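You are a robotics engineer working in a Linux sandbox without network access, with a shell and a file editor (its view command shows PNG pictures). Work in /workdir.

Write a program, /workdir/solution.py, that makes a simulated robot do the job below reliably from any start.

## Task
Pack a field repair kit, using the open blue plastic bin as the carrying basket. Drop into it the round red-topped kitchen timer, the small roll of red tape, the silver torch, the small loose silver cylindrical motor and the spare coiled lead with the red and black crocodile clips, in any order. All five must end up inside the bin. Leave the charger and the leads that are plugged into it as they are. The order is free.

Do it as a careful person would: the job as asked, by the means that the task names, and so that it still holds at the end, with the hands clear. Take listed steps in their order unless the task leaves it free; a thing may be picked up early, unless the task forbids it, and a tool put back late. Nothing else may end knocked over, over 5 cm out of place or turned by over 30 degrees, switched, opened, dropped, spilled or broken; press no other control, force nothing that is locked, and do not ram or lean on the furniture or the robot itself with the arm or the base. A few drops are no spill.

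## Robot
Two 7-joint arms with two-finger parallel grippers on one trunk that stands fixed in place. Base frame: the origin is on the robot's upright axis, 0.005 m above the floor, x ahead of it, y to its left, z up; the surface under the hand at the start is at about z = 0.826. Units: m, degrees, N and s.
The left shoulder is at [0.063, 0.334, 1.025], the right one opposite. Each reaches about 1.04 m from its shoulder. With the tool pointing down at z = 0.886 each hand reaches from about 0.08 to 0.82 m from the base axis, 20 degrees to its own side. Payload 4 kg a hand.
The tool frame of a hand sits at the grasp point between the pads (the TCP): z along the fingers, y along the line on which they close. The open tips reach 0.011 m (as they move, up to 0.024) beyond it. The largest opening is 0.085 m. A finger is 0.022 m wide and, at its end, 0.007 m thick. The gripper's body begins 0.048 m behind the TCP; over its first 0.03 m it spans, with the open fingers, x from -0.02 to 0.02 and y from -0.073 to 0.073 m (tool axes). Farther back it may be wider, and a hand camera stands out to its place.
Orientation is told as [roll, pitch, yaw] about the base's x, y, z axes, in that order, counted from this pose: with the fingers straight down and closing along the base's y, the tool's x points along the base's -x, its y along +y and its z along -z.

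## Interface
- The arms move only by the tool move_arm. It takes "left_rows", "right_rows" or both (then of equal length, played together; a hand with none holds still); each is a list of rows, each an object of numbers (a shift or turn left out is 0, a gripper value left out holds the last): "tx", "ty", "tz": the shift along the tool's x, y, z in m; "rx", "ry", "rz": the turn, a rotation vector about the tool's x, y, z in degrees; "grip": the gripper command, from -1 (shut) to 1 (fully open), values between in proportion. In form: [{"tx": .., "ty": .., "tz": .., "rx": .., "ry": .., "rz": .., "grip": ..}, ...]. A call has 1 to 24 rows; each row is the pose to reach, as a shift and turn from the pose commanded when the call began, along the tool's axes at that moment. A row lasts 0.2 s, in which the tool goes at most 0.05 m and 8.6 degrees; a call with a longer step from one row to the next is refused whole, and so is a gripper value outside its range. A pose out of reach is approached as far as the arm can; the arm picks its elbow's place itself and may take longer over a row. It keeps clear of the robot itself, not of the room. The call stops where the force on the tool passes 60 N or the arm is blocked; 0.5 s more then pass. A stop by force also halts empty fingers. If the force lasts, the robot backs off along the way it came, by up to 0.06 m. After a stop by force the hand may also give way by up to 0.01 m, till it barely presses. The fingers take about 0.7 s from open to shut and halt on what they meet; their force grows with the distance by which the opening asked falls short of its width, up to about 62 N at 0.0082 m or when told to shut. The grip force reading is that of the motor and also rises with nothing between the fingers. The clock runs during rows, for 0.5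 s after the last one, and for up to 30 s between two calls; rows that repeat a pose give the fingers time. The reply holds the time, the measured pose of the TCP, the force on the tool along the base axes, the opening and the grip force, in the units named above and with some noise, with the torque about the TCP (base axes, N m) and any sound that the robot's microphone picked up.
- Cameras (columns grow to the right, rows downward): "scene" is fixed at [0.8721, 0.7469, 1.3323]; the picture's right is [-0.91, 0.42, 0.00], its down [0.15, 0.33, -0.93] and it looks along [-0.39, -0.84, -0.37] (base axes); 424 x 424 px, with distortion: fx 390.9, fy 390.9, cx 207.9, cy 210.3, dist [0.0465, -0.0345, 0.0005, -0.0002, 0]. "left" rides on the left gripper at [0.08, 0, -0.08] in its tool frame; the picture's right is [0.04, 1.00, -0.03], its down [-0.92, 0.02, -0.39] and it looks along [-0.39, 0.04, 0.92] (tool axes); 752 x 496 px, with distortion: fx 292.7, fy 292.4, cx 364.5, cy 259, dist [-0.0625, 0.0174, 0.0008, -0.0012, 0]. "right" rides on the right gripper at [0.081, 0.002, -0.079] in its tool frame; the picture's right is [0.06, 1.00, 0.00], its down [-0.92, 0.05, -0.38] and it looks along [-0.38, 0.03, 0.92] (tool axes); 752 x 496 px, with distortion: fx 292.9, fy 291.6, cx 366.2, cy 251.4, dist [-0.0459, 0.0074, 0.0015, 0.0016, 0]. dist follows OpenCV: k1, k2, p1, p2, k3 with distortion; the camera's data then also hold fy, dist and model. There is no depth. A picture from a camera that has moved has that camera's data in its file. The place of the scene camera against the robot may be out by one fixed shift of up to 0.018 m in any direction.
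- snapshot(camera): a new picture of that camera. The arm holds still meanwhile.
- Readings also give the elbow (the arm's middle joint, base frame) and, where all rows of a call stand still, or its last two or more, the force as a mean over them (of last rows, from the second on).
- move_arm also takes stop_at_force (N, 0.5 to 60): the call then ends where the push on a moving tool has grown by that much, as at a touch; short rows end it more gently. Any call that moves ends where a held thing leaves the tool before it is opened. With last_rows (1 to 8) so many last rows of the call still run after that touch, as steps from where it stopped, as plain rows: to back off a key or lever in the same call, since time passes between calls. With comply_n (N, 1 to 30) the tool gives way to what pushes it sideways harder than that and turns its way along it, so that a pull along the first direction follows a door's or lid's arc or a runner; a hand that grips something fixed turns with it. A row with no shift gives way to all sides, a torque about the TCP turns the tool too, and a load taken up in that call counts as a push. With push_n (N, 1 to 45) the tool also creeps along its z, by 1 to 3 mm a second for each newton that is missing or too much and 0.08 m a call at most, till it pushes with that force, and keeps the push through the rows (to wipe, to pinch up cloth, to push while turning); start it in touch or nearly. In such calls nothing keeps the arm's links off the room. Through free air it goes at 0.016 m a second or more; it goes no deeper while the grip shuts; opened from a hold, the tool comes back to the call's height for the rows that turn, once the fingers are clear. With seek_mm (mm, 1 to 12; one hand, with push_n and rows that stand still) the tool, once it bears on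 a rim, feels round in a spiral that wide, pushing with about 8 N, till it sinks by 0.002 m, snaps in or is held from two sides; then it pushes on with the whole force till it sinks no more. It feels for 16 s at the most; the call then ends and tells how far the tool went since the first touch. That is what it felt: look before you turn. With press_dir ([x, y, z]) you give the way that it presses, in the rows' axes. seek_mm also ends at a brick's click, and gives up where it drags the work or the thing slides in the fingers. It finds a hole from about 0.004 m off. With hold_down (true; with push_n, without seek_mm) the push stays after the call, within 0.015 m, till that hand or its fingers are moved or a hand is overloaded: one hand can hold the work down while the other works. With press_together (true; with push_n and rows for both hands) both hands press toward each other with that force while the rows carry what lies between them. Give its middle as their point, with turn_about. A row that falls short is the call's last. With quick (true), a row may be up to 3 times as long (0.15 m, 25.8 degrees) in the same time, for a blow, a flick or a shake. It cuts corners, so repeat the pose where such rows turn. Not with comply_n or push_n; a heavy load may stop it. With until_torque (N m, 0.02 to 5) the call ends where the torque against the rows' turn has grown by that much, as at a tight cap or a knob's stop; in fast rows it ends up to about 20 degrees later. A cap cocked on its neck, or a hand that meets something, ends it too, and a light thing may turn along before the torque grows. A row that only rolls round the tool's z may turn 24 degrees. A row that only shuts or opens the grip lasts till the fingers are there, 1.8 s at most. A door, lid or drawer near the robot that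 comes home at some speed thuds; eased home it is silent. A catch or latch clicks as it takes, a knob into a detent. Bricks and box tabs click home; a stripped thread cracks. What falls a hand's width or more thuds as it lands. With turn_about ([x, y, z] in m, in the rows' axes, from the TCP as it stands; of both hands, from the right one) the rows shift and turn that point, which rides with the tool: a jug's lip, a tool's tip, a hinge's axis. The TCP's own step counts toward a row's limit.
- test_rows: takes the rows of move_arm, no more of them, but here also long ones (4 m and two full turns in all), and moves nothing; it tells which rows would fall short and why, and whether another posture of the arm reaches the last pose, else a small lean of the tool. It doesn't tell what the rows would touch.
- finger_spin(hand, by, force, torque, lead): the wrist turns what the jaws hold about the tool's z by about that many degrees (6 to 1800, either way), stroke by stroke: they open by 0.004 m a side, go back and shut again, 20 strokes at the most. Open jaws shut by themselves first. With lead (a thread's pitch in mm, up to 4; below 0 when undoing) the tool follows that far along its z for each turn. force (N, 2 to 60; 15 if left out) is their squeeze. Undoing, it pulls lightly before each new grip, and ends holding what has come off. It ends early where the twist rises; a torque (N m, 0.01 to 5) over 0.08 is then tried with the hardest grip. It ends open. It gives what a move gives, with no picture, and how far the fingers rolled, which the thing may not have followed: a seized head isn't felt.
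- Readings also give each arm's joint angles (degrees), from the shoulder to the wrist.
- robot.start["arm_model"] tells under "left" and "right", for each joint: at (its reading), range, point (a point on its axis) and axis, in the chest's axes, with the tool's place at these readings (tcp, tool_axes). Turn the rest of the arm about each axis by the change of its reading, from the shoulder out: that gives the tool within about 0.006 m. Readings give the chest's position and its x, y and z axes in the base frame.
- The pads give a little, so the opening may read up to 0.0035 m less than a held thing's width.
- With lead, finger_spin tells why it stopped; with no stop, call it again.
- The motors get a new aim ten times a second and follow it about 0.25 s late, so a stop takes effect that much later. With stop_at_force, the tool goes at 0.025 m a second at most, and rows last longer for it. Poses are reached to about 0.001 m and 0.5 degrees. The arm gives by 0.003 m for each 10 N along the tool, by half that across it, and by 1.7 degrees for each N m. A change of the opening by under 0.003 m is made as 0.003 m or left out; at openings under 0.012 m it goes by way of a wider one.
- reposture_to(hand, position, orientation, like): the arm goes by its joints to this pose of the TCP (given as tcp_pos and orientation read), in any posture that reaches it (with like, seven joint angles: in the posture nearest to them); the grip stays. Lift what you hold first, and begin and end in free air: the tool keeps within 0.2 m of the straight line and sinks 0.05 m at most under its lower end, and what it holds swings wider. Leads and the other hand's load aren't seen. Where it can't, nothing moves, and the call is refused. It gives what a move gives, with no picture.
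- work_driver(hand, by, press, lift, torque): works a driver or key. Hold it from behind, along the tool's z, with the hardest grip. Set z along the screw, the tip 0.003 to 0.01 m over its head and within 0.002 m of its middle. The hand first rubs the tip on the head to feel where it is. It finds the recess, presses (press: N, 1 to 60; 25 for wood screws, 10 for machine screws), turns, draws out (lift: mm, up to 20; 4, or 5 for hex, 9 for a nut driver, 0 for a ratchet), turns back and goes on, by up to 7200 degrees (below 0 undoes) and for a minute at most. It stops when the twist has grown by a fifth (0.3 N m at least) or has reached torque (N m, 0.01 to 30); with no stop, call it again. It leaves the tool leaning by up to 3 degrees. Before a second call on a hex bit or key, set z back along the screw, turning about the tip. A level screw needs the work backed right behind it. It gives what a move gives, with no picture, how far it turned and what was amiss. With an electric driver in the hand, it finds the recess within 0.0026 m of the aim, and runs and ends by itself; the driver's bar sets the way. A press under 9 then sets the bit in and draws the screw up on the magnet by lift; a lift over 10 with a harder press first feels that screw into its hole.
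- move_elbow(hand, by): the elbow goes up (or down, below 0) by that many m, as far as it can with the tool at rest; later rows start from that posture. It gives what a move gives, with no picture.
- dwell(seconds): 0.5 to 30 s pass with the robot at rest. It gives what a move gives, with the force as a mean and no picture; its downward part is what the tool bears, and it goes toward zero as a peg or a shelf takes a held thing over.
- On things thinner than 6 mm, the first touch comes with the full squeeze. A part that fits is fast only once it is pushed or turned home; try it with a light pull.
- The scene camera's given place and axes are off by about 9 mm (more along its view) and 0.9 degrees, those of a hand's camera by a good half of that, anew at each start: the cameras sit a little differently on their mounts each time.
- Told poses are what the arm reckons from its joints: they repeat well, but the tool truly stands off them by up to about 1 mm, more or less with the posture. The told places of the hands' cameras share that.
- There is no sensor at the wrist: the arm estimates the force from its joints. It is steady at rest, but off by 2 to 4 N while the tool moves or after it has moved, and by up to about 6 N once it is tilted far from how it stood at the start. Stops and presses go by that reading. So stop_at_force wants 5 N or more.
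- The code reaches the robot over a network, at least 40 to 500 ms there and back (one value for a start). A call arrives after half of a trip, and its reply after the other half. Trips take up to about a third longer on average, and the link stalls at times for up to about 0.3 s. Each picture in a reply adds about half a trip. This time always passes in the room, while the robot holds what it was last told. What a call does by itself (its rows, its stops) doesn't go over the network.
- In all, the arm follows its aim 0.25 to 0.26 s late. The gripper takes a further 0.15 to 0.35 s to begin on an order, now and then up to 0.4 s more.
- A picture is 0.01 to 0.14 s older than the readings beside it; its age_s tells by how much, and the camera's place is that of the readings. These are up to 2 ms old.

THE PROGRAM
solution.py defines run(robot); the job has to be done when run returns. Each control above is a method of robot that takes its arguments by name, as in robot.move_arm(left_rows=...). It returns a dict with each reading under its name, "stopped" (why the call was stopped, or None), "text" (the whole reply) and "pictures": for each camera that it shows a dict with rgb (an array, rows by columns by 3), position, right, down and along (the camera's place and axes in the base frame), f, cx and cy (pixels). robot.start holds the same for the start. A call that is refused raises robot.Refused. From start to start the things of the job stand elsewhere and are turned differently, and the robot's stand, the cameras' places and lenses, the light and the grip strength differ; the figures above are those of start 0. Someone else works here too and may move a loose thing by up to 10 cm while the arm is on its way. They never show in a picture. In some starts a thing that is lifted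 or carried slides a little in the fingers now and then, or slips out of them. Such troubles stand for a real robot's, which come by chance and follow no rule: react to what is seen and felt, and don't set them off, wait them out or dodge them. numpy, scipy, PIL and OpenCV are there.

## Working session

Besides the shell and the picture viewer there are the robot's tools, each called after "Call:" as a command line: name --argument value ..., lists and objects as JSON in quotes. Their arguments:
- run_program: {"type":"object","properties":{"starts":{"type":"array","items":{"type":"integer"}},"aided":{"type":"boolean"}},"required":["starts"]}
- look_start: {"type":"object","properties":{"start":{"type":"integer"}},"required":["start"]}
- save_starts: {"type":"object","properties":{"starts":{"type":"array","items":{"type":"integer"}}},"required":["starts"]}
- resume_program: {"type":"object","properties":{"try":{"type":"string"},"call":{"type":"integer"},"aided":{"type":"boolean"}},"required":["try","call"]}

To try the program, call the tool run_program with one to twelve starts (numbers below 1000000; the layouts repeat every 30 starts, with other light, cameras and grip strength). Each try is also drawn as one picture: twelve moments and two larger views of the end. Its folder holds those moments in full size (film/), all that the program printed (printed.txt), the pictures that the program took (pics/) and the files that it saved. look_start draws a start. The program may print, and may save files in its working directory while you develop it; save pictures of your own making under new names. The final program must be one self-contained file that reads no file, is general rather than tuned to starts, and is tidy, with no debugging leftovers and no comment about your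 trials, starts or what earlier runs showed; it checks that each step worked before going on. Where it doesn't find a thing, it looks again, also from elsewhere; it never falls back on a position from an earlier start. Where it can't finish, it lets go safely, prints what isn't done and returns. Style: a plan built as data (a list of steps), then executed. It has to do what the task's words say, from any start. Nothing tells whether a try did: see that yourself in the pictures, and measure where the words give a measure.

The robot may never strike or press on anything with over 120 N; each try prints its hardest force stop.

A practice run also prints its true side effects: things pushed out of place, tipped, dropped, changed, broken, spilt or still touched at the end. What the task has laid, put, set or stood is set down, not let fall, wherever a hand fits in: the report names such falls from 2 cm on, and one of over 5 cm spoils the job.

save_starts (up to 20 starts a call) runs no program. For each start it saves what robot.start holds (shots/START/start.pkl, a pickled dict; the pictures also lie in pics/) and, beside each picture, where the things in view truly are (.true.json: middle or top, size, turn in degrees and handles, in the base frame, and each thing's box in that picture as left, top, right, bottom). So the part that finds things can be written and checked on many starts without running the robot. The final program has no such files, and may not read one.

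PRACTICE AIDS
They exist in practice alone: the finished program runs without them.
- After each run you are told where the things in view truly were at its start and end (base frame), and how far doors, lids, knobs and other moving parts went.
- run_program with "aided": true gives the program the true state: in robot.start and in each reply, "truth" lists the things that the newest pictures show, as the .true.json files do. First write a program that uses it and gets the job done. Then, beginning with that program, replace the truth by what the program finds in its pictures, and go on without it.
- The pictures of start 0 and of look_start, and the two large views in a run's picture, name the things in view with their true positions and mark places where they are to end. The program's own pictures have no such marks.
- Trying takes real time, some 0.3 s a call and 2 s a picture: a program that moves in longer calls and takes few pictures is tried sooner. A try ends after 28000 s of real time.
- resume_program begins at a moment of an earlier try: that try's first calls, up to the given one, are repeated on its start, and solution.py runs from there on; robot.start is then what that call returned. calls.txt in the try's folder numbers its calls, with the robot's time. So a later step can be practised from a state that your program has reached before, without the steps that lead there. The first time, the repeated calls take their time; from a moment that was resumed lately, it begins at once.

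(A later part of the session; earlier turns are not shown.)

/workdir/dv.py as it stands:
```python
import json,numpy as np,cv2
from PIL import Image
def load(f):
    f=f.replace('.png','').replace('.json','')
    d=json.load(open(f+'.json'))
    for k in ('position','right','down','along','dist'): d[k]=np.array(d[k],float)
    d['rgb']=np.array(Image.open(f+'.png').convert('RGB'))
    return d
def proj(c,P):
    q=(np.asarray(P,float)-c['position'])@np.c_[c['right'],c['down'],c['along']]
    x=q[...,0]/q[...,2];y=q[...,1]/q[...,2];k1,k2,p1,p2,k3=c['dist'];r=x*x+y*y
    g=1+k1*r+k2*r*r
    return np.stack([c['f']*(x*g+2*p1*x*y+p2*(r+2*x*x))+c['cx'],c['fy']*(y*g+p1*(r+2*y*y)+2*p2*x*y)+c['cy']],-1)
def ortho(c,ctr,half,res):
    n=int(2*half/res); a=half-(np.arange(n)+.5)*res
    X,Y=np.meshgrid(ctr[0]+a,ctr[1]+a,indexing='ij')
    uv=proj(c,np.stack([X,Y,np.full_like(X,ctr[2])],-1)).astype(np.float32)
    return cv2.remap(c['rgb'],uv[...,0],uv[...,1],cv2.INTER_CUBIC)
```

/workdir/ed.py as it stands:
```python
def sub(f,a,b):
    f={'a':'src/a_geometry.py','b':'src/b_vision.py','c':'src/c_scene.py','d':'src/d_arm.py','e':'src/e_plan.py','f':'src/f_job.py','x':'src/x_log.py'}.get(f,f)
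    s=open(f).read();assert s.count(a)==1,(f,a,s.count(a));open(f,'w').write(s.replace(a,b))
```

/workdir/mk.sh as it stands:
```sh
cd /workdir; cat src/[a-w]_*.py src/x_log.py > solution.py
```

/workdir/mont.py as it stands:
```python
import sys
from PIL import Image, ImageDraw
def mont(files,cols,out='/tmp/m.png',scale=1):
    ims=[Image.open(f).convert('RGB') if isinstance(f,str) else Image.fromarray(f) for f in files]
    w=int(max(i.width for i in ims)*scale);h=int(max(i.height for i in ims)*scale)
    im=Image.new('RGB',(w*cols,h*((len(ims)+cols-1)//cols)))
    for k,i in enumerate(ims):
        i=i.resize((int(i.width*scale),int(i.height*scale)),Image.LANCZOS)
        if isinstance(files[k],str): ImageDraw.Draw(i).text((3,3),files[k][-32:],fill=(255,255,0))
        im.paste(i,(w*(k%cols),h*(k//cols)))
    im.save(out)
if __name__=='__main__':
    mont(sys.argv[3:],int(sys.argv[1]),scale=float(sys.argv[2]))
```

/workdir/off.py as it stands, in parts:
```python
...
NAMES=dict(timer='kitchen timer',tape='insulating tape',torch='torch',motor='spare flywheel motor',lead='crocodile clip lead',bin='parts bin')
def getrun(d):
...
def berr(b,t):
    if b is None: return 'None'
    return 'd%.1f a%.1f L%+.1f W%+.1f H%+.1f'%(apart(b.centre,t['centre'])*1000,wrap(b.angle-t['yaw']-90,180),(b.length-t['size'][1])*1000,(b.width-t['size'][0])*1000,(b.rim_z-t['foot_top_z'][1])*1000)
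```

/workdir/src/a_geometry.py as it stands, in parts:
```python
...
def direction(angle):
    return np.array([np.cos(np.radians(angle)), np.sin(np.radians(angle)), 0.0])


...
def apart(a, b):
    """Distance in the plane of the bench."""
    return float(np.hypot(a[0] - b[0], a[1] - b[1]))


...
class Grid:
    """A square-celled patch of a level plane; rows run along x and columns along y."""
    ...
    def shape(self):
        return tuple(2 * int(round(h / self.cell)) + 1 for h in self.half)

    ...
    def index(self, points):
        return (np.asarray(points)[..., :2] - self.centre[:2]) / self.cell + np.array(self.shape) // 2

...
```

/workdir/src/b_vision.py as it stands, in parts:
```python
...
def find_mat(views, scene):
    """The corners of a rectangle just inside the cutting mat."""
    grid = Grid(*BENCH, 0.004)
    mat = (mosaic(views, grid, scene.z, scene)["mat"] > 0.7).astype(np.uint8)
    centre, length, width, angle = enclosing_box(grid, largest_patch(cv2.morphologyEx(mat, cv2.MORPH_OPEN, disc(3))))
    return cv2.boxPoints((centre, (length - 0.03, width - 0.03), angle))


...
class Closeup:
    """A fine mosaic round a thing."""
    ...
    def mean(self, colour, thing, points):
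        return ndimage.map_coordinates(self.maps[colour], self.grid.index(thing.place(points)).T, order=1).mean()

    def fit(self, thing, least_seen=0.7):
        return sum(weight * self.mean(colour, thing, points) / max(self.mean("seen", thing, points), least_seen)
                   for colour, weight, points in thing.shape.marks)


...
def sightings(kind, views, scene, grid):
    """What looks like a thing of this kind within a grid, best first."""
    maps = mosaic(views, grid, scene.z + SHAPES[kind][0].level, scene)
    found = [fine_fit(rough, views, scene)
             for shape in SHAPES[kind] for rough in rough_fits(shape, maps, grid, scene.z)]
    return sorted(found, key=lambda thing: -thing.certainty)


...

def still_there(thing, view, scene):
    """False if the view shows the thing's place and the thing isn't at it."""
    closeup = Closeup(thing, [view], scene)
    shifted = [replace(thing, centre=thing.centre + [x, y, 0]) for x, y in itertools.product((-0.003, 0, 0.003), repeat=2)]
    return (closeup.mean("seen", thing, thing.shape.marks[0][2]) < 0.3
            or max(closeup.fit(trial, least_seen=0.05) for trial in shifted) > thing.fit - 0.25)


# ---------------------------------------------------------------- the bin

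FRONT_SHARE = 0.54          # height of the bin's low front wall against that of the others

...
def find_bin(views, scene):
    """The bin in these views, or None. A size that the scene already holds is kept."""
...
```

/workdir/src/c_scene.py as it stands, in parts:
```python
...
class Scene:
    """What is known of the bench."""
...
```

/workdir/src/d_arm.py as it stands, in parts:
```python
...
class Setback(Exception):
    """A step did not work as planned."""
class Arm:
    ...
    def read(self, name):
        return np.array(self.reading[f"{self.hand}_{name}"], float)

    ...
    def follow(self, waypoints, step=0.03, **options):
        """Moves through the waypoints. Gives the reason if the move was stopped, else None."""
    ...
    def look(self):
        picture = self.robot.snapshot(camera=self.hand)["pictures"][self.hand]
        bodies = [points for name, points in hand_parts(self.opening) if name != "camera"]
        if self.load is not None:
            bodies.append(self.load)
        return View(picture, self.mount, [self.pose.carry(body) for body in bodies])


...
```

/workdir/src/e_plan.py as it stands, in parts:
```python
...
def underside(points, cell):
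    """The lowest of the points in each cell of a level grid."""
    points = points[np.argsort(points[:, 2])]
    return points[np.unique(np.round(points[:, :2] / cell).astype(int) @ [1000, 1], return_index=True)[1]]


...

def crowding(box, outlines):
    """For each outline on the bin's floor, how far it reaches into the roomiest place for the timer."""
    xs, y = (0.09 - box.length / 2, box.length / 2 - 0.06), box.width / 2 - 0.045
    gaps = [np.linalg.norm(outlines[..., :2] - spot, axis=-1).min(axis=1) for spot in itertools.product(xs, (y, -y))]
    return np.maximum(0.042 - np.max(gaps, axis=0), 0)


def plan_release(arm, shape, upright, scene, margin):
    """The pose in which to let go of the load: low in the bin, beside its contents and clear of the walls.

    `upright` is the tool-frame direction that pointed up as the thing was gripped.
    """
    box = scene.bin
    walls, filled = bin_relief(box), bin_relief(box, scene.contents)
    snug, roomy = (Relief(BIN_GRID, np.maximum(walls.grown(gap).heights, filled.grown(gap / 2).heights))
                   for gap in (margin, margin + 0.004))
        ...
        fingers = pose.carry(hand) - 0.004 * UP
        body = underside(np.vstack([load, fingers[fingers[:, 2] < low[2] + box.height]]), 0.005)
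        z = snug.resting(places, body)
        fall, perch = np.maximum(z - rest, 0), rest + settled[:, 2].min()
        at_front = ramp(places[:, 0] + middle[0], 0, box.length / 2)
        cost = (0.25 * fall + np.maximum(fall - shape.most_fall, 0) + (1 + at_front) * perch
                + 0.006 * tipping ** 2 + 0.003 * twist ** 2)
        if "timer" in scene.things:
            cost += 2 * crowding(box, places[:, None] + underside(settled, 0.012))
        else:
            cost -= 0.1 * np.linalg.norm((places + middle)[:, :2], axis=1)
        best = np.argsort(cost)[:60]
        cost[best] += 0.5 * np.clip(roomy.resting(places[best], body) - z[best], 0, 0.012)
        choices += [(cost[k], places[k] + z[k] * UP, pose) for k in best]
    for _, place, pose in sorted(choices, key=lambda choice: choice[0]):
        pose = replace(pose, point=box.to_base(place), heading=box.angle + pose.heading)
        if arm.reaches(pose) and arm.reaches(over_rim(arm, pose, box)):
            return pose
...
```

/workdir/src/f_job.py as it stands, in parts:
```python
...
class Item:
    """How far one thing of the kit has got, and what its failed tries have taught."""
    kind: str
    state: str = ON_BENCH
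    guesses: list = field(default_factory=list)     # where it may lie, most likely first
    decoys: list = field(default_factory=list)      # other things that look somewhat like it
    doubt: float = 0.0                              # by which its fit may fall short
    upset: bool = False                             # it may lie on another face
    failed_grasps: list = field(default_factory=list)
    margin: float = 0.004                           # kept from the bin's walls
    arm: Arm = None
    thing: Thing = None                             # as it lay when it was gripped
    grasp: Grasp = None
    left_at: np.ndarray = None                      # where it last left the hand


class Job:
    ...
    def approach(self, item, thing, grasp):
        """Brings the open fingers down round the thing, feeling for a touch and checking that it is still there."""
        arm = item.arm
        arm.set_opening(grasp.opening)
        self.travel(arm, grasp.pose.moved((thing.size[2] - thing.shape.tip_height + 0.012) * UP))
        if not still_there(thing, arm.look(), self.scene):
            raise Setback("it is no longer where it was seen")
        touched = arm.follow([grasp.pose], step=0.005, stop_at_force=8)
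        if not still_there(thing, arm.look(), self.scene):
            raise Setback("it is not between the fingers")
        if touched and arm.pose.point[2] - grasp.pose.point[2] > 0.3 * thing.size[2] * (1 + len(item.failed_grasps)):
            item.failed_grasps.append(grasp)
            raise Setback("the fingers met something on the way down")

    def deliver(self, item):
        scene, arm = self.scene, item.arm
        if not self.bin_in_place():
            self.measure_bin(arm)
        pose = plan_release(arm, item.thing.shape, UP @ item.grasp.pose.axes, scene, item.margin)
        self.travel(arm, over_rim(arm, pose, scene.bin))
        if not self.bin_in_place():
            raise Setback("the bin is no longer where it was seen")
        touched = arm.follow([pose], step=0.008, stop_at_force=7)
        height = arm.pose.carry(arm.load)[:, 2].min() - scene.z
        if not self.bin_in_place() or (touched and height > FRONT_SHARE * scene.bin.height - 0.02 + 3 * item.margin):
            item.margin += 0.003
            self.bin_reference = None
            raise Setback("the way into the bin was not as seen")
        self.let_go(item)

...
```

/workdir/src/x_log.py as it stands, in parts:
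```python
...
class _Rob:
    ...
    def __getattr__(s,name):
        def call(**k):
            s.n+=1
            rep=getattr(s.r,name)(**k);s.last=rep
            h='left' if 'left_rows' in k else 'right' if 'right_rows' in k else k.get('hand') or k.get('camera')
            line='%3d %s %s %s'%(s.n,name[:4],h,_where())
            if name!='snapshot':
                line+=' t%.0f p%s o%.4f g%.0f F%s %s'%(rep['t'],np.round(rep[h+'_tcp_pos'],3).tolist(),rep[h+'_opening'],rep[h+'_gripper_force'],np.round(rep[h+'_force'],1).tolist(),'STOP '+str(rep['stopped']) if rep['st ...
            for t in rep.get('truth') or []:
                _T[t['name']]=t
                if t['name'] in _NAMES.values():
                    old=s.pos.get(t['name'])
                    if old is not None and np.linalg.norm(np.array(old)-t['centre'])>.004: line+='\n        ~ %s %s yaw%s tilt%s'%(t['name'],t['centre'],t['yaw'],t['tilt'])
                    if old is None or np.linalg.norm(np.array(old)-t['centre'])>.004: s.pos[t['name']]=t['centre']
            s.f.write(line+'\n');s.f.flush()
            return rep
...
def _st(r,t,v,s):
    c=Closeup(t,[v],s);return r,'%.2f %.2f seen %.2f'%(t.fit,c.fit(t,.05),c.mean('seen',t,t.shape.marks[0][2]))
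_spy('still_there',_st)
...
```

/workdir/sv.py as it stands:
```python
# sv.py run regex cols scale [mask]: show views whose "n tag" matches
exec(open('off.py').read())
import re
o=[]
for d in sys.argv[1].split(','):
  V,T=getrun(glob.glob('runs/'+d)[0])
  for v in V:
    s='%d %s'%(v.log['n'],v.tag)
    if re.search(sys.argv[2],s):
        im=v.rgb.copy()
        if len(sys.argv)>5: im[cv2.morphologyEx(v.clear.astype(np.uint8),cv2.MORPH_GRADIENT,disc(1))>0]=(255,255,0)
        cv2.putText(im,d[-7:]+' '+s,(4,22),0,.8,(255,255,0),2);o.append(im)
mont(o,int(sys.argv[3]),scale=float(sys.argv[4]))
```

View /tmp/m.png

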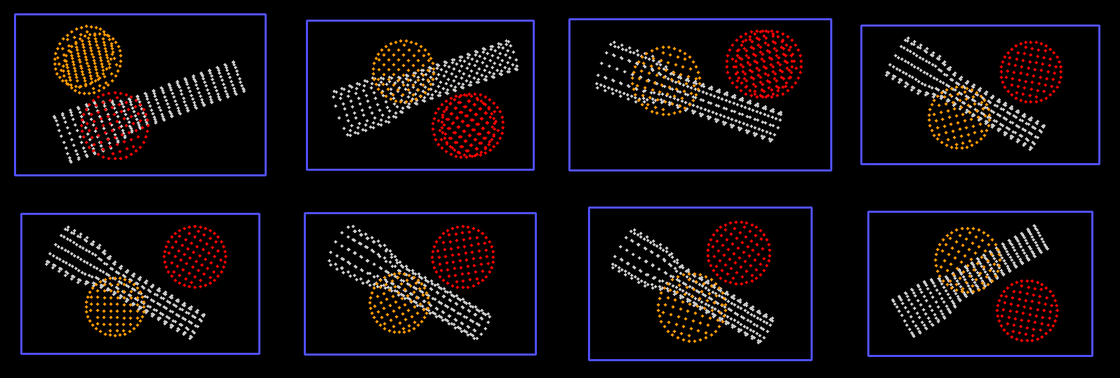

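```bash
cd /workdir; python - <<'E'
from ed import sub
s=open('src/e_plan.py').read()
i=s.index('def crowding');j=s.index('def plan_release')
s=s[:i]+'''def crowding(box, outlines, x):
    """For each outline on the bin's floor, how far it reaches into the room for a round thing at x, by either wall."""
    y = box.width / 2 - 0.045
    gaps = [np.linalg.norm(outlines[..., :2] - spot, axis=-1).min(axis=1) for spot in ((x, y), (x, -y))]
    return np.maximum(0.042 - np.maximum(*gaps), 0)


'''+s[j:]
open('src/e_plan.py','w').write(s)
sub('e','''            cost += 2 * crowding(box, places[:, None] + underside(settled, 0.012))
''','''            outlines = places[:, None] + underside(settled, 0.012)
            cost += 2.5 * crowding(box, outlines, box.length / 2 - 0.06) + crowding(box, outlines, 0.07 - box.length / 2)
''')
E
sh mk.sh; python t11.py torch,timer,tape 0,1,2,3,9,12,17,19
```

```text
 0 [0.155, 0.239, 0.126] | to up14 f 0 s 0 -180/ 0/ 16 | ti up 2 f 2 s 0  100/10/  0 | ta up52 f36 s 0  -80/ 0/-24
 1 [0.144, 0.216, 0.115] | to up33 f 4 s 0 -150/-10/  0 | ti up 5 f 1 s 0  -80/10/  8 | ta up49 f 2 s46  -90/10/  0
 2 [0.146, 0.249, 0.124] | to up42 f13 s 0   30/-10/  0 | ti up 4 f 0 s 0  -70/10/  8 | ta up48 f 1 s46  110/10/  0
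 3 [0.164, 0.236, 0.139] | to up 2 f 0 s 0  150/10/  0 | ti up34 f29 s 0   80/10/ -8 | ta up41 f 4 s23 -120/30/-16
 9 [0.159, 0.228, 0.125] | to up14 f 0 s 0    0/ 0/-24 | ti up 1 f 1 s 0  100/10/  0 | ta up48 f 1 s46  -90/10/  0
12 [0.149, 0.244, 0.133] | to up12 f 0 s 0 -180/ 0/-24 | ti up 9 f 9 s 0 -110/10/  0 | ta up57 f19 s29  -80/10/-16
17 [0.148, 0.225, 0.124] | to up33 f18 s 0  -30/ 0/  0 | ti up 2 f 2 s 0   70/10/  0 | ta up48 f 2 s46  -90/10/  0
19 [0.149, 0.233, 0.113] | to up20 f 0 s 0    0/ 0/ 16 | ti up 0 f 0 s 0 -110/10/  0 | ta up26 f22 s 0  -70/10/ -8
```

Call:
run_program --starts '[3,7,8,9]' --aided true

```text
start 3: the program ran to its end; ended at 417 s after 227 calls; force stops 0; side effects: none; picture: runs/012_start3/film.png
truly, at the start (base frame, m): crocodile clip lead middle [0.931, -0.065, 0.883], turned -96.0 degrees; parts bin middle [0.473, -0.139, 0.941], turned -85.0 degrees; torch middle [0.631, 0.415, 0.895], turned 93.0 degrees; kitchen timer middle [0.727, 0.045, 0.894], turned -23.0 degrees; insulating tape middle [0.674, -0.404, 0.886], turned -174.0 degrees; spare flywheel motor middle [0.758, -0.105, 0.883], turned -75.0 degrees
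truly, at the end (base frame, m): crocodile clip lead middle [0.517, -0.13, 0.91], turned -165.0 degrees; parts bin middle [0.473, -0.139, 0.941], turned -85.0 degrees; torch middle [0.472, -0.139, 0.899], turned -25.0 degrees; kitchen timer middle [0.426, -0.175, 0.895], turned -143.0 degrees; insulating tape middle [0.523, -0.092, 0.887], turned -97.0 degrees; rev button middle [0.676, -0.6, 0.905], slid to -0.0 (shut 0.0, open 0.002)
truly, parts that move: rev button slides from 0 (shut) to 2 (open) mm: -0 at the start, -0 to -0 on the way, -0 at the end; timer dial turns from 0 (shut) to 355 (open) degrees: 0 at the start, 0 to 0.3 on the way, 0.3 at the end; cell button slides from 0 (shut) to 2 (open) mm: -0 at the start, -0 to -0 on the way, -0 at the end; charger start button slides from 0 (shut) to 2 (open) mm: -0 at the start, -0 to -0 on the way, -0 at the end; charge current dial turns from 0 (shut) to 250 (open) degrees: 50 at the start, 50 to 50 on the way, 50 at the end; magazine follower slides from 0 (shut) to 71 (open) mm: -0 at the start, -0 to -0 on the way, -0 at the end; upper feed lip turns from 0 (shut) to 10 (open) degrees: -0 at the start, -0 to -0 on the way, -0 at the end; left flywheel turns from 0 (shut) to 360 (open) degrees: 0 at the start, 0 to 0 on the way, 0 at the end
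pack timer - stopped in row 7 (left hand): the held thing left the tool; the commanded pose is now the measured one
pack timer - it left the hand and is not in the bin
pack timer - it is not between the fingers
All five things are in the bin.

start 7: the program ran to its end; ended at 674 s after 305 calls; force stops 0; side effects: none; picture: runs/012_start7/film.png
truly, at the start (base frame, m): crocodile clip lead middle [0.842, -0.148, 0.844], turned -95.0 degrees; parts bin middle [0.417, -0.109, 0.9], turned -166.0 degrees; torch middle [0.524, 0.283, 0.856], turned 93.0 degrees; kitchen timer middle [0.653, 0.021, 0.855], turned 113.0 degrees; insulating tape middle [0.576, -0.34, 0.847], turned -45.0 degrees; spare flywheel motor middle [0.754, -0.225, 0.844], turned -65.0 degrees; timer dial middle [0.653, 0.021, 0.886], turned to 0.0 degrees (shut 0.0, open 355.0); dart magazine middle [0.703, -0.35, 0.848], turned -100.0 degrees
truly, at the end (base frame, m): crocodile clip lead middle [0.44, -0.143, 0.872], turned -178.0 degrees; parts bin middle [0.417, -0.109, 0.9], turned -166.0 degrees; torch middle [0.411, -0.129, 0.86], turned 72.0 degrees; kitchen timer middle [0.375, -0.065, 0.856], turned -25.0 degrees; insulating tape middle [0.464, -0.15, 0.848], turned -36.0 degrees; spare flywheel motor middle [0.754, -0.225, 0.844], turned -65.0 degrees; rev button middle [0.608, -0.664, 0.866], slid to -0.0 (shut 0.0, open 0.002)
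truly, parts that move: timer dial turns from 0 (shut) to 355 (open) degrees: 0 at the start, 0 to 0 on the way, 0 at the end; rev button slides from 0 (shut) to 2 (open) mm: -0 at the start, -0 to -0 on the way, -0 at the end; left flywheel turns from 0 (shut) to 360 (open) degrees: 0 at the start, 0 to 0 on the way, 0 at the end; right flywheel turns from 0 (shut) to 360 (open) degrees: 0 at the start, 0 to 0 on the way, 0 at the end; cell button slides from 0 (shut) to 2 (open) mm: -0 at the start, -0 to -0 on the way, -0 at the end; charger start button slides from 0 (shut) to 2 (open) mm: -0 at the start, -0 to -0 on the way, -0 at the end; charge current dial turns from 0 (shut) to 250 (open) degrees: 50 at the start, 50 to 50 on the way, 50 at the end; upper feed lip turns from 0 (shut) to 10 (open) degrees: -0 at the start, -0 to -0 on the way, -0 at the end
pack motor - it is no longer where it was seen
pack motor - it is no longer where it was seen
pack motor - it is no longer where it was seen
pack motor - it is no longer where it was seen
pack motor - it is no longer where it was seen
pack motor - it is no longer where it was seen
pack motor - it is no longer where it was seen
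pack motor - the fingers met something on the way down
pack motor - the arm fell short
pack motor - the arm fell short
Not done, not in the bin: motor.

start 8: the program ran to its end; ended at 347 s after 195 calls; force stops 0; side effects: none; picture: runs/012_start8/film.png
truly, at the start (base frame, m): crocodile clip lead middle [0.75, 0.009, 0.761], turned -88.0 degrees; parts bin middle [0.382, -0.086, 0.808], turned 164.0 degrees; torch middle [0.316, 0.167, 0.773], turned 175.0 degrees; kitchen timer middle [0.529, 0.229, 0.771], turned 85.0 degrees; insulating tape middle [0.539, -0.321, 0.763], turned -58.0 degrees; spare flywheel motor middle [0.536, -0.113, 0.762], turned 84.0 degrees; timer dial middle [0.529, 0.229, 0.8], turned to 0.0 degrees (shut 0.0, open 355.0); charge current dial middle [0.658, 0.094, 0.785], turned to 50.0 degrees (shut 0.0, open 250.0); yellow pack main plug middle [0.611, 0.248, 0.759], turned 73.0 degrees; yellow pack black wire middle [0.661, 0.224, 0.76]; balance charger middle [0.676, 0.093, 0.768], turned -91.0 degrees; yellow pack red wire middle [0.663, 0.227, 0.76]; yellow pack black balance wire middle [0.67, 0.219, 0.756]; yellow pack white balance wire middle [0.674, 0.219, 0.756]; yellow pack balance plug middle [0.664, 0.255, 0.757], turned 6.0 degrees; yellow pack red balance wire middle [0.675, 0.22, 0.756]
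truly, at the end (base frame, m): crocodile clip lead middle [0.383, -0.154, 0.777], turned -124.0 degrees; parts bin middle [0.382, -0.086, 0.808], turned 164.0 degrees; torch middle [0.381, -0.096, 0.776], turned -136.0 degrees; kitchen timer middle [0.384, -0.031, 0.772], turned 75.0 degrees; insulating tape middle [0.35, -0.083, 0.783], turned 35.0 degrees; spare flywheel motor middle [0.404, -0.116, 0.763], turned -25.0 degrees; rev button middle [0.588, -0.485, 0.781], slid to -0.0 (shut 0.0, open 0.001); marker pen middle [0.531, 0.42, 0.763], turned -76.0 degrees; right flywheel middle [0.635, -0.469, 0.798], turned to 0.0 degrees (shut 0.0, open 360.0); left flywheel middle [0.634, -0.431, 0.798], turned to 0.0 degrees (shut 0.0, open 360.0)
truly, parts that move: timer dial turns from 0 (shut) to 355 (open) degrees: 0 at the start, 0 to 0 on the way, 0 at the end; charge current dial turns from 0 (shut) to 250 (open) degrees: 50 at the start, 50 to 50 on the way, 50 at the end; rev button slides from 0 (shut) to 1 (open) mm: -0 at the start, -0 to -0 on the way, -0 at the end; right flywheel turns from 0 (shut) to 360 (open) degrees: 0 at the start, 0 to 0 on the way, 0 at the end; left flywheel turns from 0 (shut) to 360 (open) degrees: 0 at the start, 0 to 0 on the way, 0 at the end; charger start button slides from 0 (shut) to 1 (open) mm: -0 at the start, -0 to -0 on the way, -0 at the end; cell button slides from 0 (shut) to 1 (open) mm: -0 at the start, -0 to -0 on the way, -0 at the end; red crocodile clip turns from 0 (shut) to 16 (open) degrees: -0 at the start, -0 to -0 on the way, -0 at the end
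All five things are in the bin.

start 9: the program ran to its end; ended at 427 s after 200 calls; force stops 0; side effects: none; picture: runs/012_start9/film.png
truly, at the start (base frame, m): crocodile clip lead middle [0.782, 0.007, 0.832], turned -91.0 degrees; parts bin middle [0.337, -0.177, 0.885], turned 155.0 degrees; torch middle [0.387, 0.242, 0.846], turned 160.0 degrees; kitchen timer middle [0.605, 0.093, 0.843], turned 61.0 degrees; insulating tape middle [0.607, -0.335, 0.835], turned -68.0 degrees; spare flywheel motor middle [0.536, -0.007, 0.832], turned 140.0 degrees; dart magazine middle [0.656, -0.204, 0.836], turned -96.0 degrees; timer dial middle [0.605, 0.093, 0.875], turned to 0.0 degrees (shut 0.0, open 355.0); left flywheel middle [0.633, -0.466, 0.872], turned to 0.0 degrees (shut 0.0, open 360.0); magazine follower middle [0.706, -0.21, 0.836], slid to -0.0 (shut 0.0, open 0.068); upper feed lip middle [0.721, -0.212, 0.845], turned to -0.0 degrees (shut 0.0, open 10.0); lower feed lip middle [0.721, -0.212, 0.827], turned to -0.0 degrees (shut 0.0, open 10.0); rev button middle [0.58, -0.523, 0.854], slid to -0.0 (shut 0.0, open 0.002)
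truly, at the end (base frame, m): crocodile clip lead middle [0.288, -0.213, 0.852], turned -10.0 degrees; parts bin middle [0.337, -0.177, 0.885], turned 155.0 degrees; torch middle [0.333, -0.169, 0.85], turned 95.0 degrees; kitchen timer middle [0.385, -0.145, 0.844], turned 75.0 degrees; insulating tape middle [0.285, -0.195, 0.836], turned 97.0 degrees; spare flywheel motor middle [0.377, -0.212, 0.833], turned 164.0 degrees; rev button middle [0.58, -0.523, 0.854], slid to -0.0 (shut 0.0, open 0.002); marker pen middle [0.565, 0.466, 0.835], turned -79.0 degrees; right flywheel middle [0.632, -0.508, 0.872], turned to 0.0 degrees (shut 0.0, open 360.0); left flywheel middle [0.633, -0.466, 0.872], turned to 0.0 degrees (shut 0.0, open 360.0)
truly, parts that move: timer dial turns from 0 (shut) to 355 (open) degrees: 0 at the start, 0 to 0.2 on the way, 0.2 at the end; left flywheel turns from 0 (shut) to 360 (open) degrees: 0 at the start, 0 to 0 on the way, 0 at the end; magazine follower slides from 0 (shut) to 68 (open) mm: -0 at the start, -0 to -0 on the way, -0 at the end; upper feed lip turns from 0 (shut) to 10 (open) degrees: -0 at the start, -0 to -0 on the way, -0 at the end; lower feed lip turns from 0 (shut) to 10 (open) degrees: -0 at the start, -0 to -0 on the way, -0 at the end; rev button slides from 0 (shut) to 2 (open) mm: -0 at the start, -0 to -0 on the way, -0 at the end; right flywheel turns from 0 (shut) to 360 (open) degrees: 0 at the start, 0 to 0 on the way, 0 at the end; charger start button slides from 0 (shut) to 2 (open) mm: -0 at the start, -0 to -0 on the way, -0 at the end
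All five things are in the bin.
```

```bash
cd /workdir; for s in 3 7 8 9; do echo == $s; grep -B1 still_there runs/012_start$s/log.txt | grep -v '^--' | paste - - | awk '{print $4,$7,$8,$9,$11}' | sed 's/:approach<pick<pack//' | tr '\n' ';'; echo; done; grep -n "motor" runs/012_start7/log.txt | head -12 | cut -c1-200; tail -42 runs/012_start7/log.txt | cut -c1-170
```

```text
== 3
torch (np.True_, '0.82 0.81 1.00');torch (np.True_, '0.82 0.78 0.78');timer (np.True_, '0.98 0.86 1.00');timer (np.True_, '0.98 0.79 1.00');timer (np.True_, '0.98 0.80 1.00');timer (np.False_, '0.98 0.00 1.00');timer (np.True_, '0.98 0.84 1.00');timer (np.True_, '0.98 0.74 1.00');tape (np.True_, '0.96 0.92 1.00');tape (np.True_, '0.96 0.87 0.84');lead (np.True_, '0.88 0.89 0.56');lead (np.True_, '0.88 0.84 0.55');motor (np.True_, '0.88 0.86 1.00');motor (np.True_, '0.88 0.81 1.00');
== 7
torch (np.True_, '0.84 0.83 1.00');torch (np.True_, '0.84 0.78 0.62');timer (np.True_, '0.97 0.91 1.00');timer (np.True_, '0.97 0.91 1.00');tape (np.True_, '0.96 0.94 1.00');tape (np.True_, '0.96 0.90 1.00');lead (np.True_, '0.85 0.81 0.84');lead (np.True_, '0.85 0.79 0.71');motor (np.False_, '0.88 0.54 1.00');motor (np.False_, '0.88 0.57 1.00');motor (np.False_, '0.88 0.58 1.00');motor (np.False_, '0.88 0.57 1.00');motor (np.False_, '0.89 0.62 1.00');motor (np.False_, '0.89 0.59 1.00');motor (np.False_, '0.89 0.59 1.00');motor (np.True_, '0.89 0.74 1.00');motor (np.True_, '0.89 0.70 1.00');
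== 8
torch (np.True_, '0.78 0.71 1.00');torch (np.True_, '0.78 0.76 0.75');timer (np.True_, '0.97 0.95 1.00');timer (np.True_, '0.97 0.91 1.00');tape (np.True_, '0.95 0.90 1.00');tape (np.True_, '0.95 0.86 1.00');lead (np.True_, '0.84 0.77 1.00');lead (np.True_, '0.84 0.77 0.80');motor (np.True_, '0.86 0.78 1.00');motor (np.True_, '0.86 0.73 1.00');
== 9
torch (np.True_, '0.84 0.76 1.00');torch (np.True_, '0.84 0.76 0.71');timer (np.True_, '0.98 0.87 1.00');timer (np.True_, '0.98 0.73 1.00');tape (np.True_, '0.96 0.95 1.00');tape (np.True_, '0.96 0.91 1.00');lead (np.True_, '0.85 0.81 0.91');lead (np.True_, '0.85 0.79 0.74');motor (np.True_, '0.91 0.85 1.00');motor (np.True_, '0.91 0.81 1.00');
53:    # sightings motor ([0.754, -0.227] a-62 s0.97 f0.78) ([0.647, 0.377] a97 s0.91 f0.64) ([0.656, 0.312] a-82 s0.88 f0.61)
270:178 snap scene motor:look_from_afar<bin_in_place<pick
274:179 move right motor:travel<look_at<examine t409 p[0.695, -0.235, 0.964] o0.0851 g0 F[-2.0, -1.1, 1.7] 
275:180 snap right motor:look_at<examine<search
276:    # sightings motor ([0.754, -0.228] a-65 s0.92 f0.88) ([0.732, -0.072] a152 s0.80 f0.28)
280:181 move right motor:approach<pick<pack t412 p[0.695, -0.235, 0.964] o0.0426 g0 F[-2.0, -1.0, 1.6] 
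281:182 move right motor:travel<approach<pick t416 p[0.753, -0.224, 0.889] o0.0426 g0 F[-1.9, 0.4, 2.3] 
282:183 snap right motor:approach<pick<pack
284:184 move right motor:free_hand<settle t418 p[0.752, -0.224, 0.9] o0.0426 g0 F[-1.0, 0.5, 1.8] 
285:185 move right motor:free_hand<settle t420 p[0.752, -0.224, 0.9] o0.0851 g0 F[-1.0, 0.6, 1.8] 
286:186 snap scene motor:look_from_afar<bin_in_place<pick
290:187 move right motor:travel<look_at<examine t425 p[0.697, -0.236, 0.962] o0.0851 g0 F[-1.8, -0.2, 1.5] 
    # sightings motor ([0.755, -0.228] a-65 s0.92 f0.89) ([0.734, -0.071] a152 s0.80 f0.27)
    # plan_grasp left ([0.75, -0.22, 0.866] h-65 t40 l6) w0.020 o0.042 c6.0
    # plan_grasp right ([0.753, -0.224, 0.865] h-65 t15 l0) w0.020 o0.042 c0.4
    # plan_grasp right ([0.753, -0.224, 0.865] h-65 t15 l0) w0.020 o0.042 c0.4
284 move right motor:approach<pick<pack t629 p[0.697, -0.236, 0.963] o0.0422 g0 F[-2.0, -0.5, 1.4] 
285 move right motor:travel<approach<pick t633 p[0.748, -0.225, 0.9] o0.0422 g0 F[-2.5, 1.3, 0.4] 
286 snap right motor:approach<pick<pack
    # still_there (np.True_, '0.89 0.74 seen 1.00')
287 move right motor:approach<pick<pack t635 p[0.748, -0.227, 0.894] o0.0422 g0 F[-2.0, -0.6, 1.5] 
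288 snap right motor:approach<pick<pack
    # still_there (np.True_, '0.89 0.70 seen 1.00')
289 move right motor:free_hand<settle t637 p[0.748, -0.227, 0.901] o0.0422 g0 F[-1.7, 0.7, 1.5] 
290 move right motor:free_hand<settle t639 p[0.748, -0.227, 0.901] o0.0851 g0 F[-2.4, 0.7, -0.1] 
291 snap scene motor:look_from_afar<bin_in_place<pick
    # bin_shifted False
    # plan_grasp left ([0.75, -0.22, 0.865] h-65 t40 l6) w0.020 o0.042 c11.0
    # plan_grasp right ([0.753, -0.224, 0.864] h-65 t15 l0) w0.020 o0.042 c5.4
292 move right motor:travel<look_at<examine t643 p[0.697, -0.236, 0.962] o0.0851 g0 F[-0.4, 1.6, 2.5] 
293 snap right motor:look_at<examine<search
    # sightings motor ([0.755, -0.228] a-65 s0.92 f0.88) ([0.733, -0.071] a152 s0.80 f0.28)
    # plan_grasp left ([0.75, -0.22, 0.865] h-65 t40 l6) w0.020 o0.042 c11.0
    # plan_grasp right ([0.754, -0.224, 0.864] h-65 t15 l0) w0.020 o0.042 c5.4
    # plan_grasp right ([0.754, -0.224, 0.864] h-65 t15 l0) w0.020 o0.042 c5.4
294 move right motor:approach<pick<pack t647 p[0.697, -0.236, 0.962] o0.0422 g0 F[-0.5, 1.5, 2.6] 
295 move right motor:travel<approach<pick t650 p[0.748, -0.226, 0.9] o0.0422 g0 F[-1.3, 0.2, 1.3] 
296 move right motor:free_hand<settle t651 p[0.748, -0.226, 0.901] o0.0422 g0 F[-1.3, 0.1, 1.2] 
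297 move right motor:free_hand<settle t653 p[0.749, -0.225, 0.901] o0.0851 g0 F[-1.5, -2.0, 1.9] 
298 snap scene motor:look_from_afar<bin_in_place<pick
    # bin_shifted False
    # plan_grasp left ([0.75, -0.22, 0.865] h-65 t40 l6) w0.020 o0.042 c11.0
    # plan_grasp right ([0.754, -0.224, 0.864] h-65 t15 l0) w0.020 o0.042 c5.4
299 move right motor:travel<look_at<examine t658 p[0.696, -0.236, 0.961] o0.0851 g0 F[-1.3, -0.4, 1.3] 
300 snap right motor:look_at<examine<search
    # sightings motor ([0.755, -0.227] a-65 s0.92 f0.89) ([0.734, -0.071] a153 s0.80 f0.27)
    # plan_grasp left ([0.75, -0.219, 0.865] h-65 t40 l6) w0.020 o0.042 c11.0
    # plan_grasp right ([0.754, -0.224, 0.864] h-65 t15 l0) w0.020 o0.042 c5.4
    # plan_grasp right ([0.754, -0.224, 0.864] h-65 t15 l0) w0.020 o0.042 c5.4
301 move right motor:approach<pick<pack t661 p[0.696, -0.236, 0.961] o0.0426 g0 F[-1.5, -0.3, 1.5] 
302 move right motor:travel<approach<pick t664 p[0.749, -0.226, 0.901] o0.0426 g0 F[-0.6, -1.2, 0.5] 
303 move right motor:free_hand<settle t666 p[0.749, -0.226, 0.901] o0.0426 g0 F[-1.6, -0.7, 0.7] 
304 move right motor:free_hand<settle t668 p[0.749, -0.226, 0.901] o0.0851 g0 F[-1.7, -0.7, 0.7] 
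305 move right :park<withdraw t674 p[0.36, -0.559, 1.159] o0.0851 g0 F[-1.0, -0.3, 1.3] 
```

```bash
cd /workdir; python sv.py 012_start7 'motor' 6 0.4 m
```

```text
(no output)
```

View /tmp/m.png

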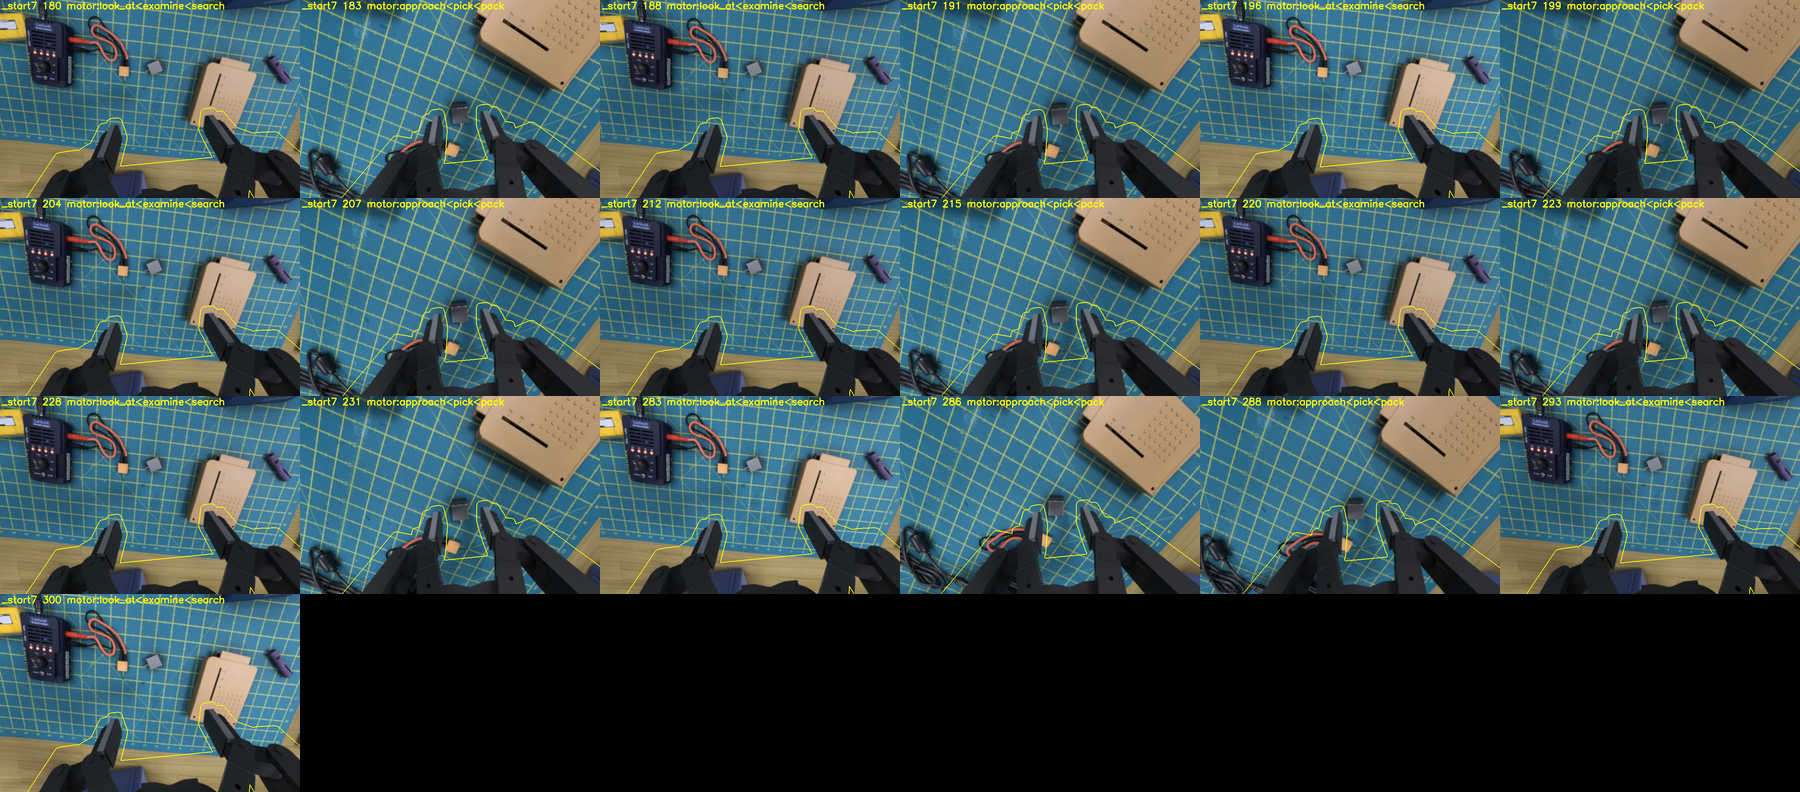

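```bash
cd /workdir; sed -n 283,288p runs/012_start7/calls.txt | cut -c1-300; cat > solution.py <<'E'
import numpy as np
def run(robot):
    s=robot.start
    print(s['right_joint angles'],s['right_elbow'],s['right_orientation'],s['left_joint angles'])
    print(s['text'][:600])
    print(robot.test_rows(right_rows=[dict(tz=.01),dict(tz=.03)])['text'])
    if 'arm_model' in s: print(s['arm_model']['right']['range'],s['arm_model']['left']['range'])
E
```

```text
283 626.0 s snapshot
284 629.3 s move_arm
285 632.8 s move_arm
286 633.2 s snapshot
287 634.6 s move_arm
288 635.1 s snapshot
```

Call:
resume_program --try "012_start7" --call 295

```text
start 7: the program ran to its end; ended at 650 s after 1 calls; force stops 0; side effects: none; picture: runs/013_start7/film.png
truly, at the start (base frame, m): crocodile clip lead middle [0.842, -0.148, 0.844], turned -95.0 degrees; parts bin middle [0.417, -0.109, 0.9], turned -166.0 degrees; torch middle [0.524, 0.283, 0.856], turned 93.0 degrees; kitchen timer middle [0.653, 0.021, 0.855], turned 113.0 degrees; insulating tape middle [0.576, -0.34, 0.847], turned -45.0 degrees; spare flywheel motor middle [0.754, -0.225, 0.844], turned -65.0 degrees; timer dial middle [0.653, 0.021, 0.886], turned to 0.0 degrees (shut 0.0, open 355.0); dart magazine middle [0.703, -0.35, 0.848], turned -100.0 degrees
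truly, at the end (base frame, m): crocodile clip lead middle [0.44, -0.143, 0.872], turned -178.0 degrees; parts bin middle [0.417, -0.109, 0.9], turned -166.0 degrees; torch middle [0.411, -0.129, 0.86], turned 72.0 degrees; kitchen timer middle [0.375, -0.065, 0.856], turned -25.0 degrees; insulating tape middle [0.464, -0.15, 0.848], turned -36.0 degrees; spare flywheel motor middle [0.754, -0.225, 0.844], turned -65.0 degrees; tiny screw middle [0.717, -0.208, 0.839], turned 30.0 degrees; charge lead connector middle [0.753, -0.172, 0.841], turned -94.0 degrees; red charge wire middle [0.793, -0.144, 0.843]; black charge wire middle [0.801, -0.139, 0.84]; dart magazine middle [0.703, -0.35, 0.848], turned -100.0 degrees; magazine follower middle [0.753, -0.359, 0.848], slid to -0.0 (shut 0.0, open 0.068); upper feed lip middle [0.768, -0.362, 0.857], turned to -0.0 degrees (shut 0.0, open 10.0); black banana plug middle [0.783, -0.09, 0.85], turned -8.0 degrees; red banana plug middle [0.796, -0.092, 0.85], turned -8.0 degrees; lower feed lip middle [0.768, -0.362, 0.839], turned to -0.0 degrees (shut 0.0, open 10.0)
truly, parts that move: timer dial turns from 0 (shut) to 355 (open) degrees: 0 at the start, 0 to 0 on the way, 0 at the end; rev button slides from 0 (shut) to 2 (open) mm: -0 at the start, -0 to -0 on the way, -0 at the end; left flywheel turns from 0 (shut) to 360 (open) degrees: 0 at the start, 0 to 0 on the way, 0 at the end; right flywheel turns from 0 (shut) to 360 (open) degrees: 0 at the start, 0 to 0 on the way, 0 at the end; cell button slides from 0 (shut) to 2 (open) mm: -0 at the start, -0 to -0 on the way, -0 at the end; charge current dial turns from 0 (shut) to 250 (open) degrees: 50 at the start, 50 to 50 on the way, 50 at the end; upper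 feed lip turns from 0 (shut) to 10 (open) degrees: -0 at the start, -0 to -0 on the way, -0 at the end; red crocodile clip turns from 0 (shut) to 16 (open) degrees: -0 at the start, -0 to -0 on the way, -0 at the end
[175.2, -74.5, 93.2, 42.4, 92.1, 100.3, -94.2] [0.4631, -0.3521, 1.143] [-0.3, 14.8, 121.4] [-14.1, -2.7, 26.8, 90.8, -4.1, 77.6, 21.4]
t: 649.8
left_tcp_pos: [0.3591, 0.5605, 1.1554]
left_orientation: [-0.1, 15.0, -160.0]
left_force: [0.1, -0.3, 0.2]
left_moment: [0.08, 0.02, 0.37]
left_opening: 0.0851
left_gripper_force: 0.1
left_joint angles: [-14.1, -2.7, 26.8, 90.8, -4.1, 77.6, 21.4]
left_elbow: [0.042, 0.332, 1.445]
right_tcp_pos: [0.748, -0.2257, 0.9004]
right_orientation: [-0.3, 14.8, 121.4]
right_force: [-1.3, 0.2, 1.3]
right_moment: [0.11, -0.07, -0.07]
right_opening: 0.0422
right_gripper_force: 0.0
right_joint angles: [175.2, -74.5, 93.2, 42.4, 92.1, 100.3, -94.2]
right_elbow: [0.4631, -0.3521, 1.143]
right hand out
every row is in reach
[[-175.0, 175.0], [-126.0, 126.0], [-175.0, 175.0], [2.0, 145.0], [-175.0, 175.0], [-117.0, 117.0], [-175.0, 175.0]] [[-175.0, 175.0], [-126.0, 126.0], [-175.0, 175.0], [2.0, 145.0], [-175.0, 175.0], [-117.0, 117.0], [-175.0, 175.0]]
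```

```bash
cd /workdir; cat > t14.py <<'E'
exec(open('off.py').read())
def bare(thing,c):
    pts=thing.shape.marks[0][2]
    sh=[replace(thing,centre=thing.centre+[x,y,0]) for x,y in itertools.product((-.003,0,.003),repeat=2)]
    return min(c.mean('bench',t,pts)/max(c.mean('seen',t,pts),.3) for t in sh)
R={}
for d in sorted(glob.glob('runs/012_*')):
    V,T=getrun(d);S=V[:20];z=S[-1].T['kitchen timer']['foot_top_z'][0]
    sc=Scene(z);sc.bin=find_bin(S,sc);sc.mat_corners=find_mat(S,sc);n={}
    for v in V[20:]:
        k=v.tag.split(':')[0]
        if 'examine' in v.tag:
            n[k]=n.get(k,0)+1
            th=sightings(k,[v],sc,Grid(np.array(v.T[NAMES[k]]['centre']),(.1,.1),.002))[0] if n[k]<4 else None
        elif 'approach' in v.tag and th:
            o=[]
            for a in (None,0,90,180):
                t=th if a is None else replace(th,centre=th.centre+.025*direction(th.angle+a))
                o.append(bare(t,Closeup(t,[v],sc)))
            R.setdefault(k,[]).append(o)
for k in R:
    print(k)
    for r in np.array(R[k]).T: print('  ',' '.join('%2d'%(100*x) for x in r))
E
python t14.py
```

```text
Traceback (most recent call last):
  File "/workdir/t14.py", line 14, in <module>
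    th=sightings(k,[v],sc,Grid(np.array(v.T[NAMES[k]]['centre']),(.1,.1),.002))[0] if n[k]<4 else None
       ~~~~~~~~~~~~~~~~~~~~~~~~~~~~~~~~~~~~~~~~~~~~~~~~~~~~~~~~~~~~~~~~~~~~~~~~^^^
IndexError: list index out of range
```

```bash
cd /workdir; sed -i 's/th=sightings(k,\[v\],sc,Grid(np.array(v.T\[NAMES\[k\]\]\[.centre.\]),(.1,.1),.002))\[0\] if/th=(sightings(k,[v],sc,Grid(np.array(v.T[NAMES[k]]["centre"]),(.1,.1),.002))+[None])[0] if/' t14.py; python t14.py; grep -c "snap" runs/012_*/log.txt; grep "find_contents\|sweep<locate.*t[0-9]* p\[0.3" runs/012_*/log.txt | cut -c1-80
```

```text
torch
    6  4  2  3  5  6  4  4
   22 22  1  2  3  4  7  2
   77 65 73 81 69 82 71 68
   20 10 18 23 24 23 15 11
timer
    0  0  0 40  0  0  0  0  0  0
   14 13 14 100 13 11 10  7 15 11
    9  1  8 32 12  4 16  0 13  5
    0  0  0  8  4  0 24  0  6  0
tape
    0  0  0  0  1  1  0  0
   64 60 64 61 69 63 66 62
   61 50 68 60 69 61 64 55
   61 37 72 57 71 62 70 57
lead
    5  6  6  7  7  5  4  6
   40 40 33 36 36 36 34 36
   54 49 54 50 52 50 51 48
    3  3 25 23 32 26 23 24
motor
    2  2  8  7  7  2  2  2  2
   82 80 79 80 80 86 79 85 88
   10  0  4  1  2 21  0 71  0
   92 92 98 98 98 99 99 93 92
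runs/012_start3/log.txt:96
runs/012_start7/log.txt:129
runs/012_start8/log.txt:86
runs/012_start9/log.txt:86
runs/012_start3/log.txt:    # find_contents 1106
runs/012_start3/log.txt:    # find_contents 2196
runs/012_start3/log.txt:    # find_contents 3234
runs/012_start3/log.txt:    # find_contents 3711
runs/012_start3/log.txt:    # find_contents 3865
runs/012_start7/log.txt:    # find_contents 1151
runs/012_start7/log.txt:    # find_contents 2159
runs/012_start7/log.txt:    # find_contents 3103
runs/012_start7/log.txt:    # find_contents 3163
runs/012_start7/log.txt:135 move right lead:park<sweep<locate t323 p[0.359, -0.5
runs/012_start7/log.txt:136 move left lead:sweep<locate<confirm t325 p[0.3, 0.35
runs/012_start7/log.txt:154 move left lead:sweep<locate<confirm t354 p[0.33, 0.0
runs/012_start7/log.txt:156 move left lead:park<sweep<locate t360 p[0.361, 0.56,
runs/012_start7/log.txt:175 move right lead:sweep<locate<confirm t391 p[0.331, -
runs/012_start7/log.txt:177 move right lead:park<sweep<locate t397 p[0.361, -0.5
runs/012_start8/log.txt:    # find_contents 1025
runs/012_start8/log.txt:    # find_contents 1937
runs/012_start8/log.txt:    # find_contents 2375
runs/012_start8/log.txt:    # find_contents 2839
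runs/012_start8/log.txt:    # find_contents 3069
runs/012_start9/log.txt:    # find_contents 1429
runs/012_start9/log.txt:    # find_contents 2537
runs/012_start9/log.txt:    # find_contents 3487
runs/012_start9/log.txt:    # find_contents 3800
runs/012_start9/log.txt:    # find_contents 3861
```

```bash
cd /workdir; python - <<'E'
from ed import sub
s=open('src/b_vision.py').read()
i=s.index('def still_there');j=s.index('# ---------------------------------------------------------------- the bin')
s=s[:i]+'''def still_there(thing, view, scene):
    """False if the view shows the thing's place and the thing isn't at it."""
    closeup, face = Closeup(thing, [view], scene), thing.shape.marks[0][2]
    seen = closeup.mean("seen", thing, face)
    shifts = itertools.product((-0.003, 0, 0.003), (-0.003, 0, 0.003), [0])
    return seen < 0.3 or any(
        closeup.mean("bench", trial, face) < 0.15 * seen and closeup.fit(trial, least_seen=0.05) > 0.5 * thing.fit
        for trial in (replace(thing, centre=thing.centre + shift) for shift in shifts))


'''+s[j:]
open('src/b_vision.py','w').write(s)
sub('f','''        if not still_there(thing, arm.look(), self.scene):
            raise Setback("it is no longer where it was seen")
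        touched = arm.follow([grasp.pose], step=0.005, stop_at_force=8)
        if not still_there(thing, arm.look(), self.scene):
            raise Setback("it is not between the fingers")
''','''        self.check_place(item, thing)
        touched = arm.follow([grasp.pose], step=0.005, stop_at_force=8)
        self.check_place(item, thing)
''')
sub('f','''    def deliver(self, item):''','''    def check_place(self, item, thing):
        """The view from above has the last word: a place that it has borne out is not doubted twice."""
        borne_out = item.doubted and apart(item.doubted.centre, thing.centre) < 0.004
        if not borne_out and not still_there(thing, item.arm.look(), self.scene):
            item.doubted = thing
            raise Setback("it is no longer seen at its place")

    def deliver(self, item):''')
sub('f','''    upset: bool = False ''','''    doubted: Thing = None                           # where the hand last missed it on its way down
    upset: bool = False ''')
sub('x',"' t%.0f p%s o%.4f g%.0f F%s %s'%(rep['t'],","' J%s t%.0f p%s o%.4f g%.0f F%s %s'%(','.join('%d'%j for j in rep[h+'_joint angles']),rep['t'],")
sub('x',"return r,'%.2f %.2f seen %.2f'%(t.fit,c.fit(t,.05),c.mean('seen',t,t.shape.marks[0][2]))","return '%s %.2f %.2f seen %.2f bench %.2f'%(r,t.fit,c.fit(t,.05),c.mean('seen',t,t.shape.marks[0][2]),c.mean('bench',t,t.shape.marks[0][2]))")
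E
sh mk.sh
```

```text
(no output)
```

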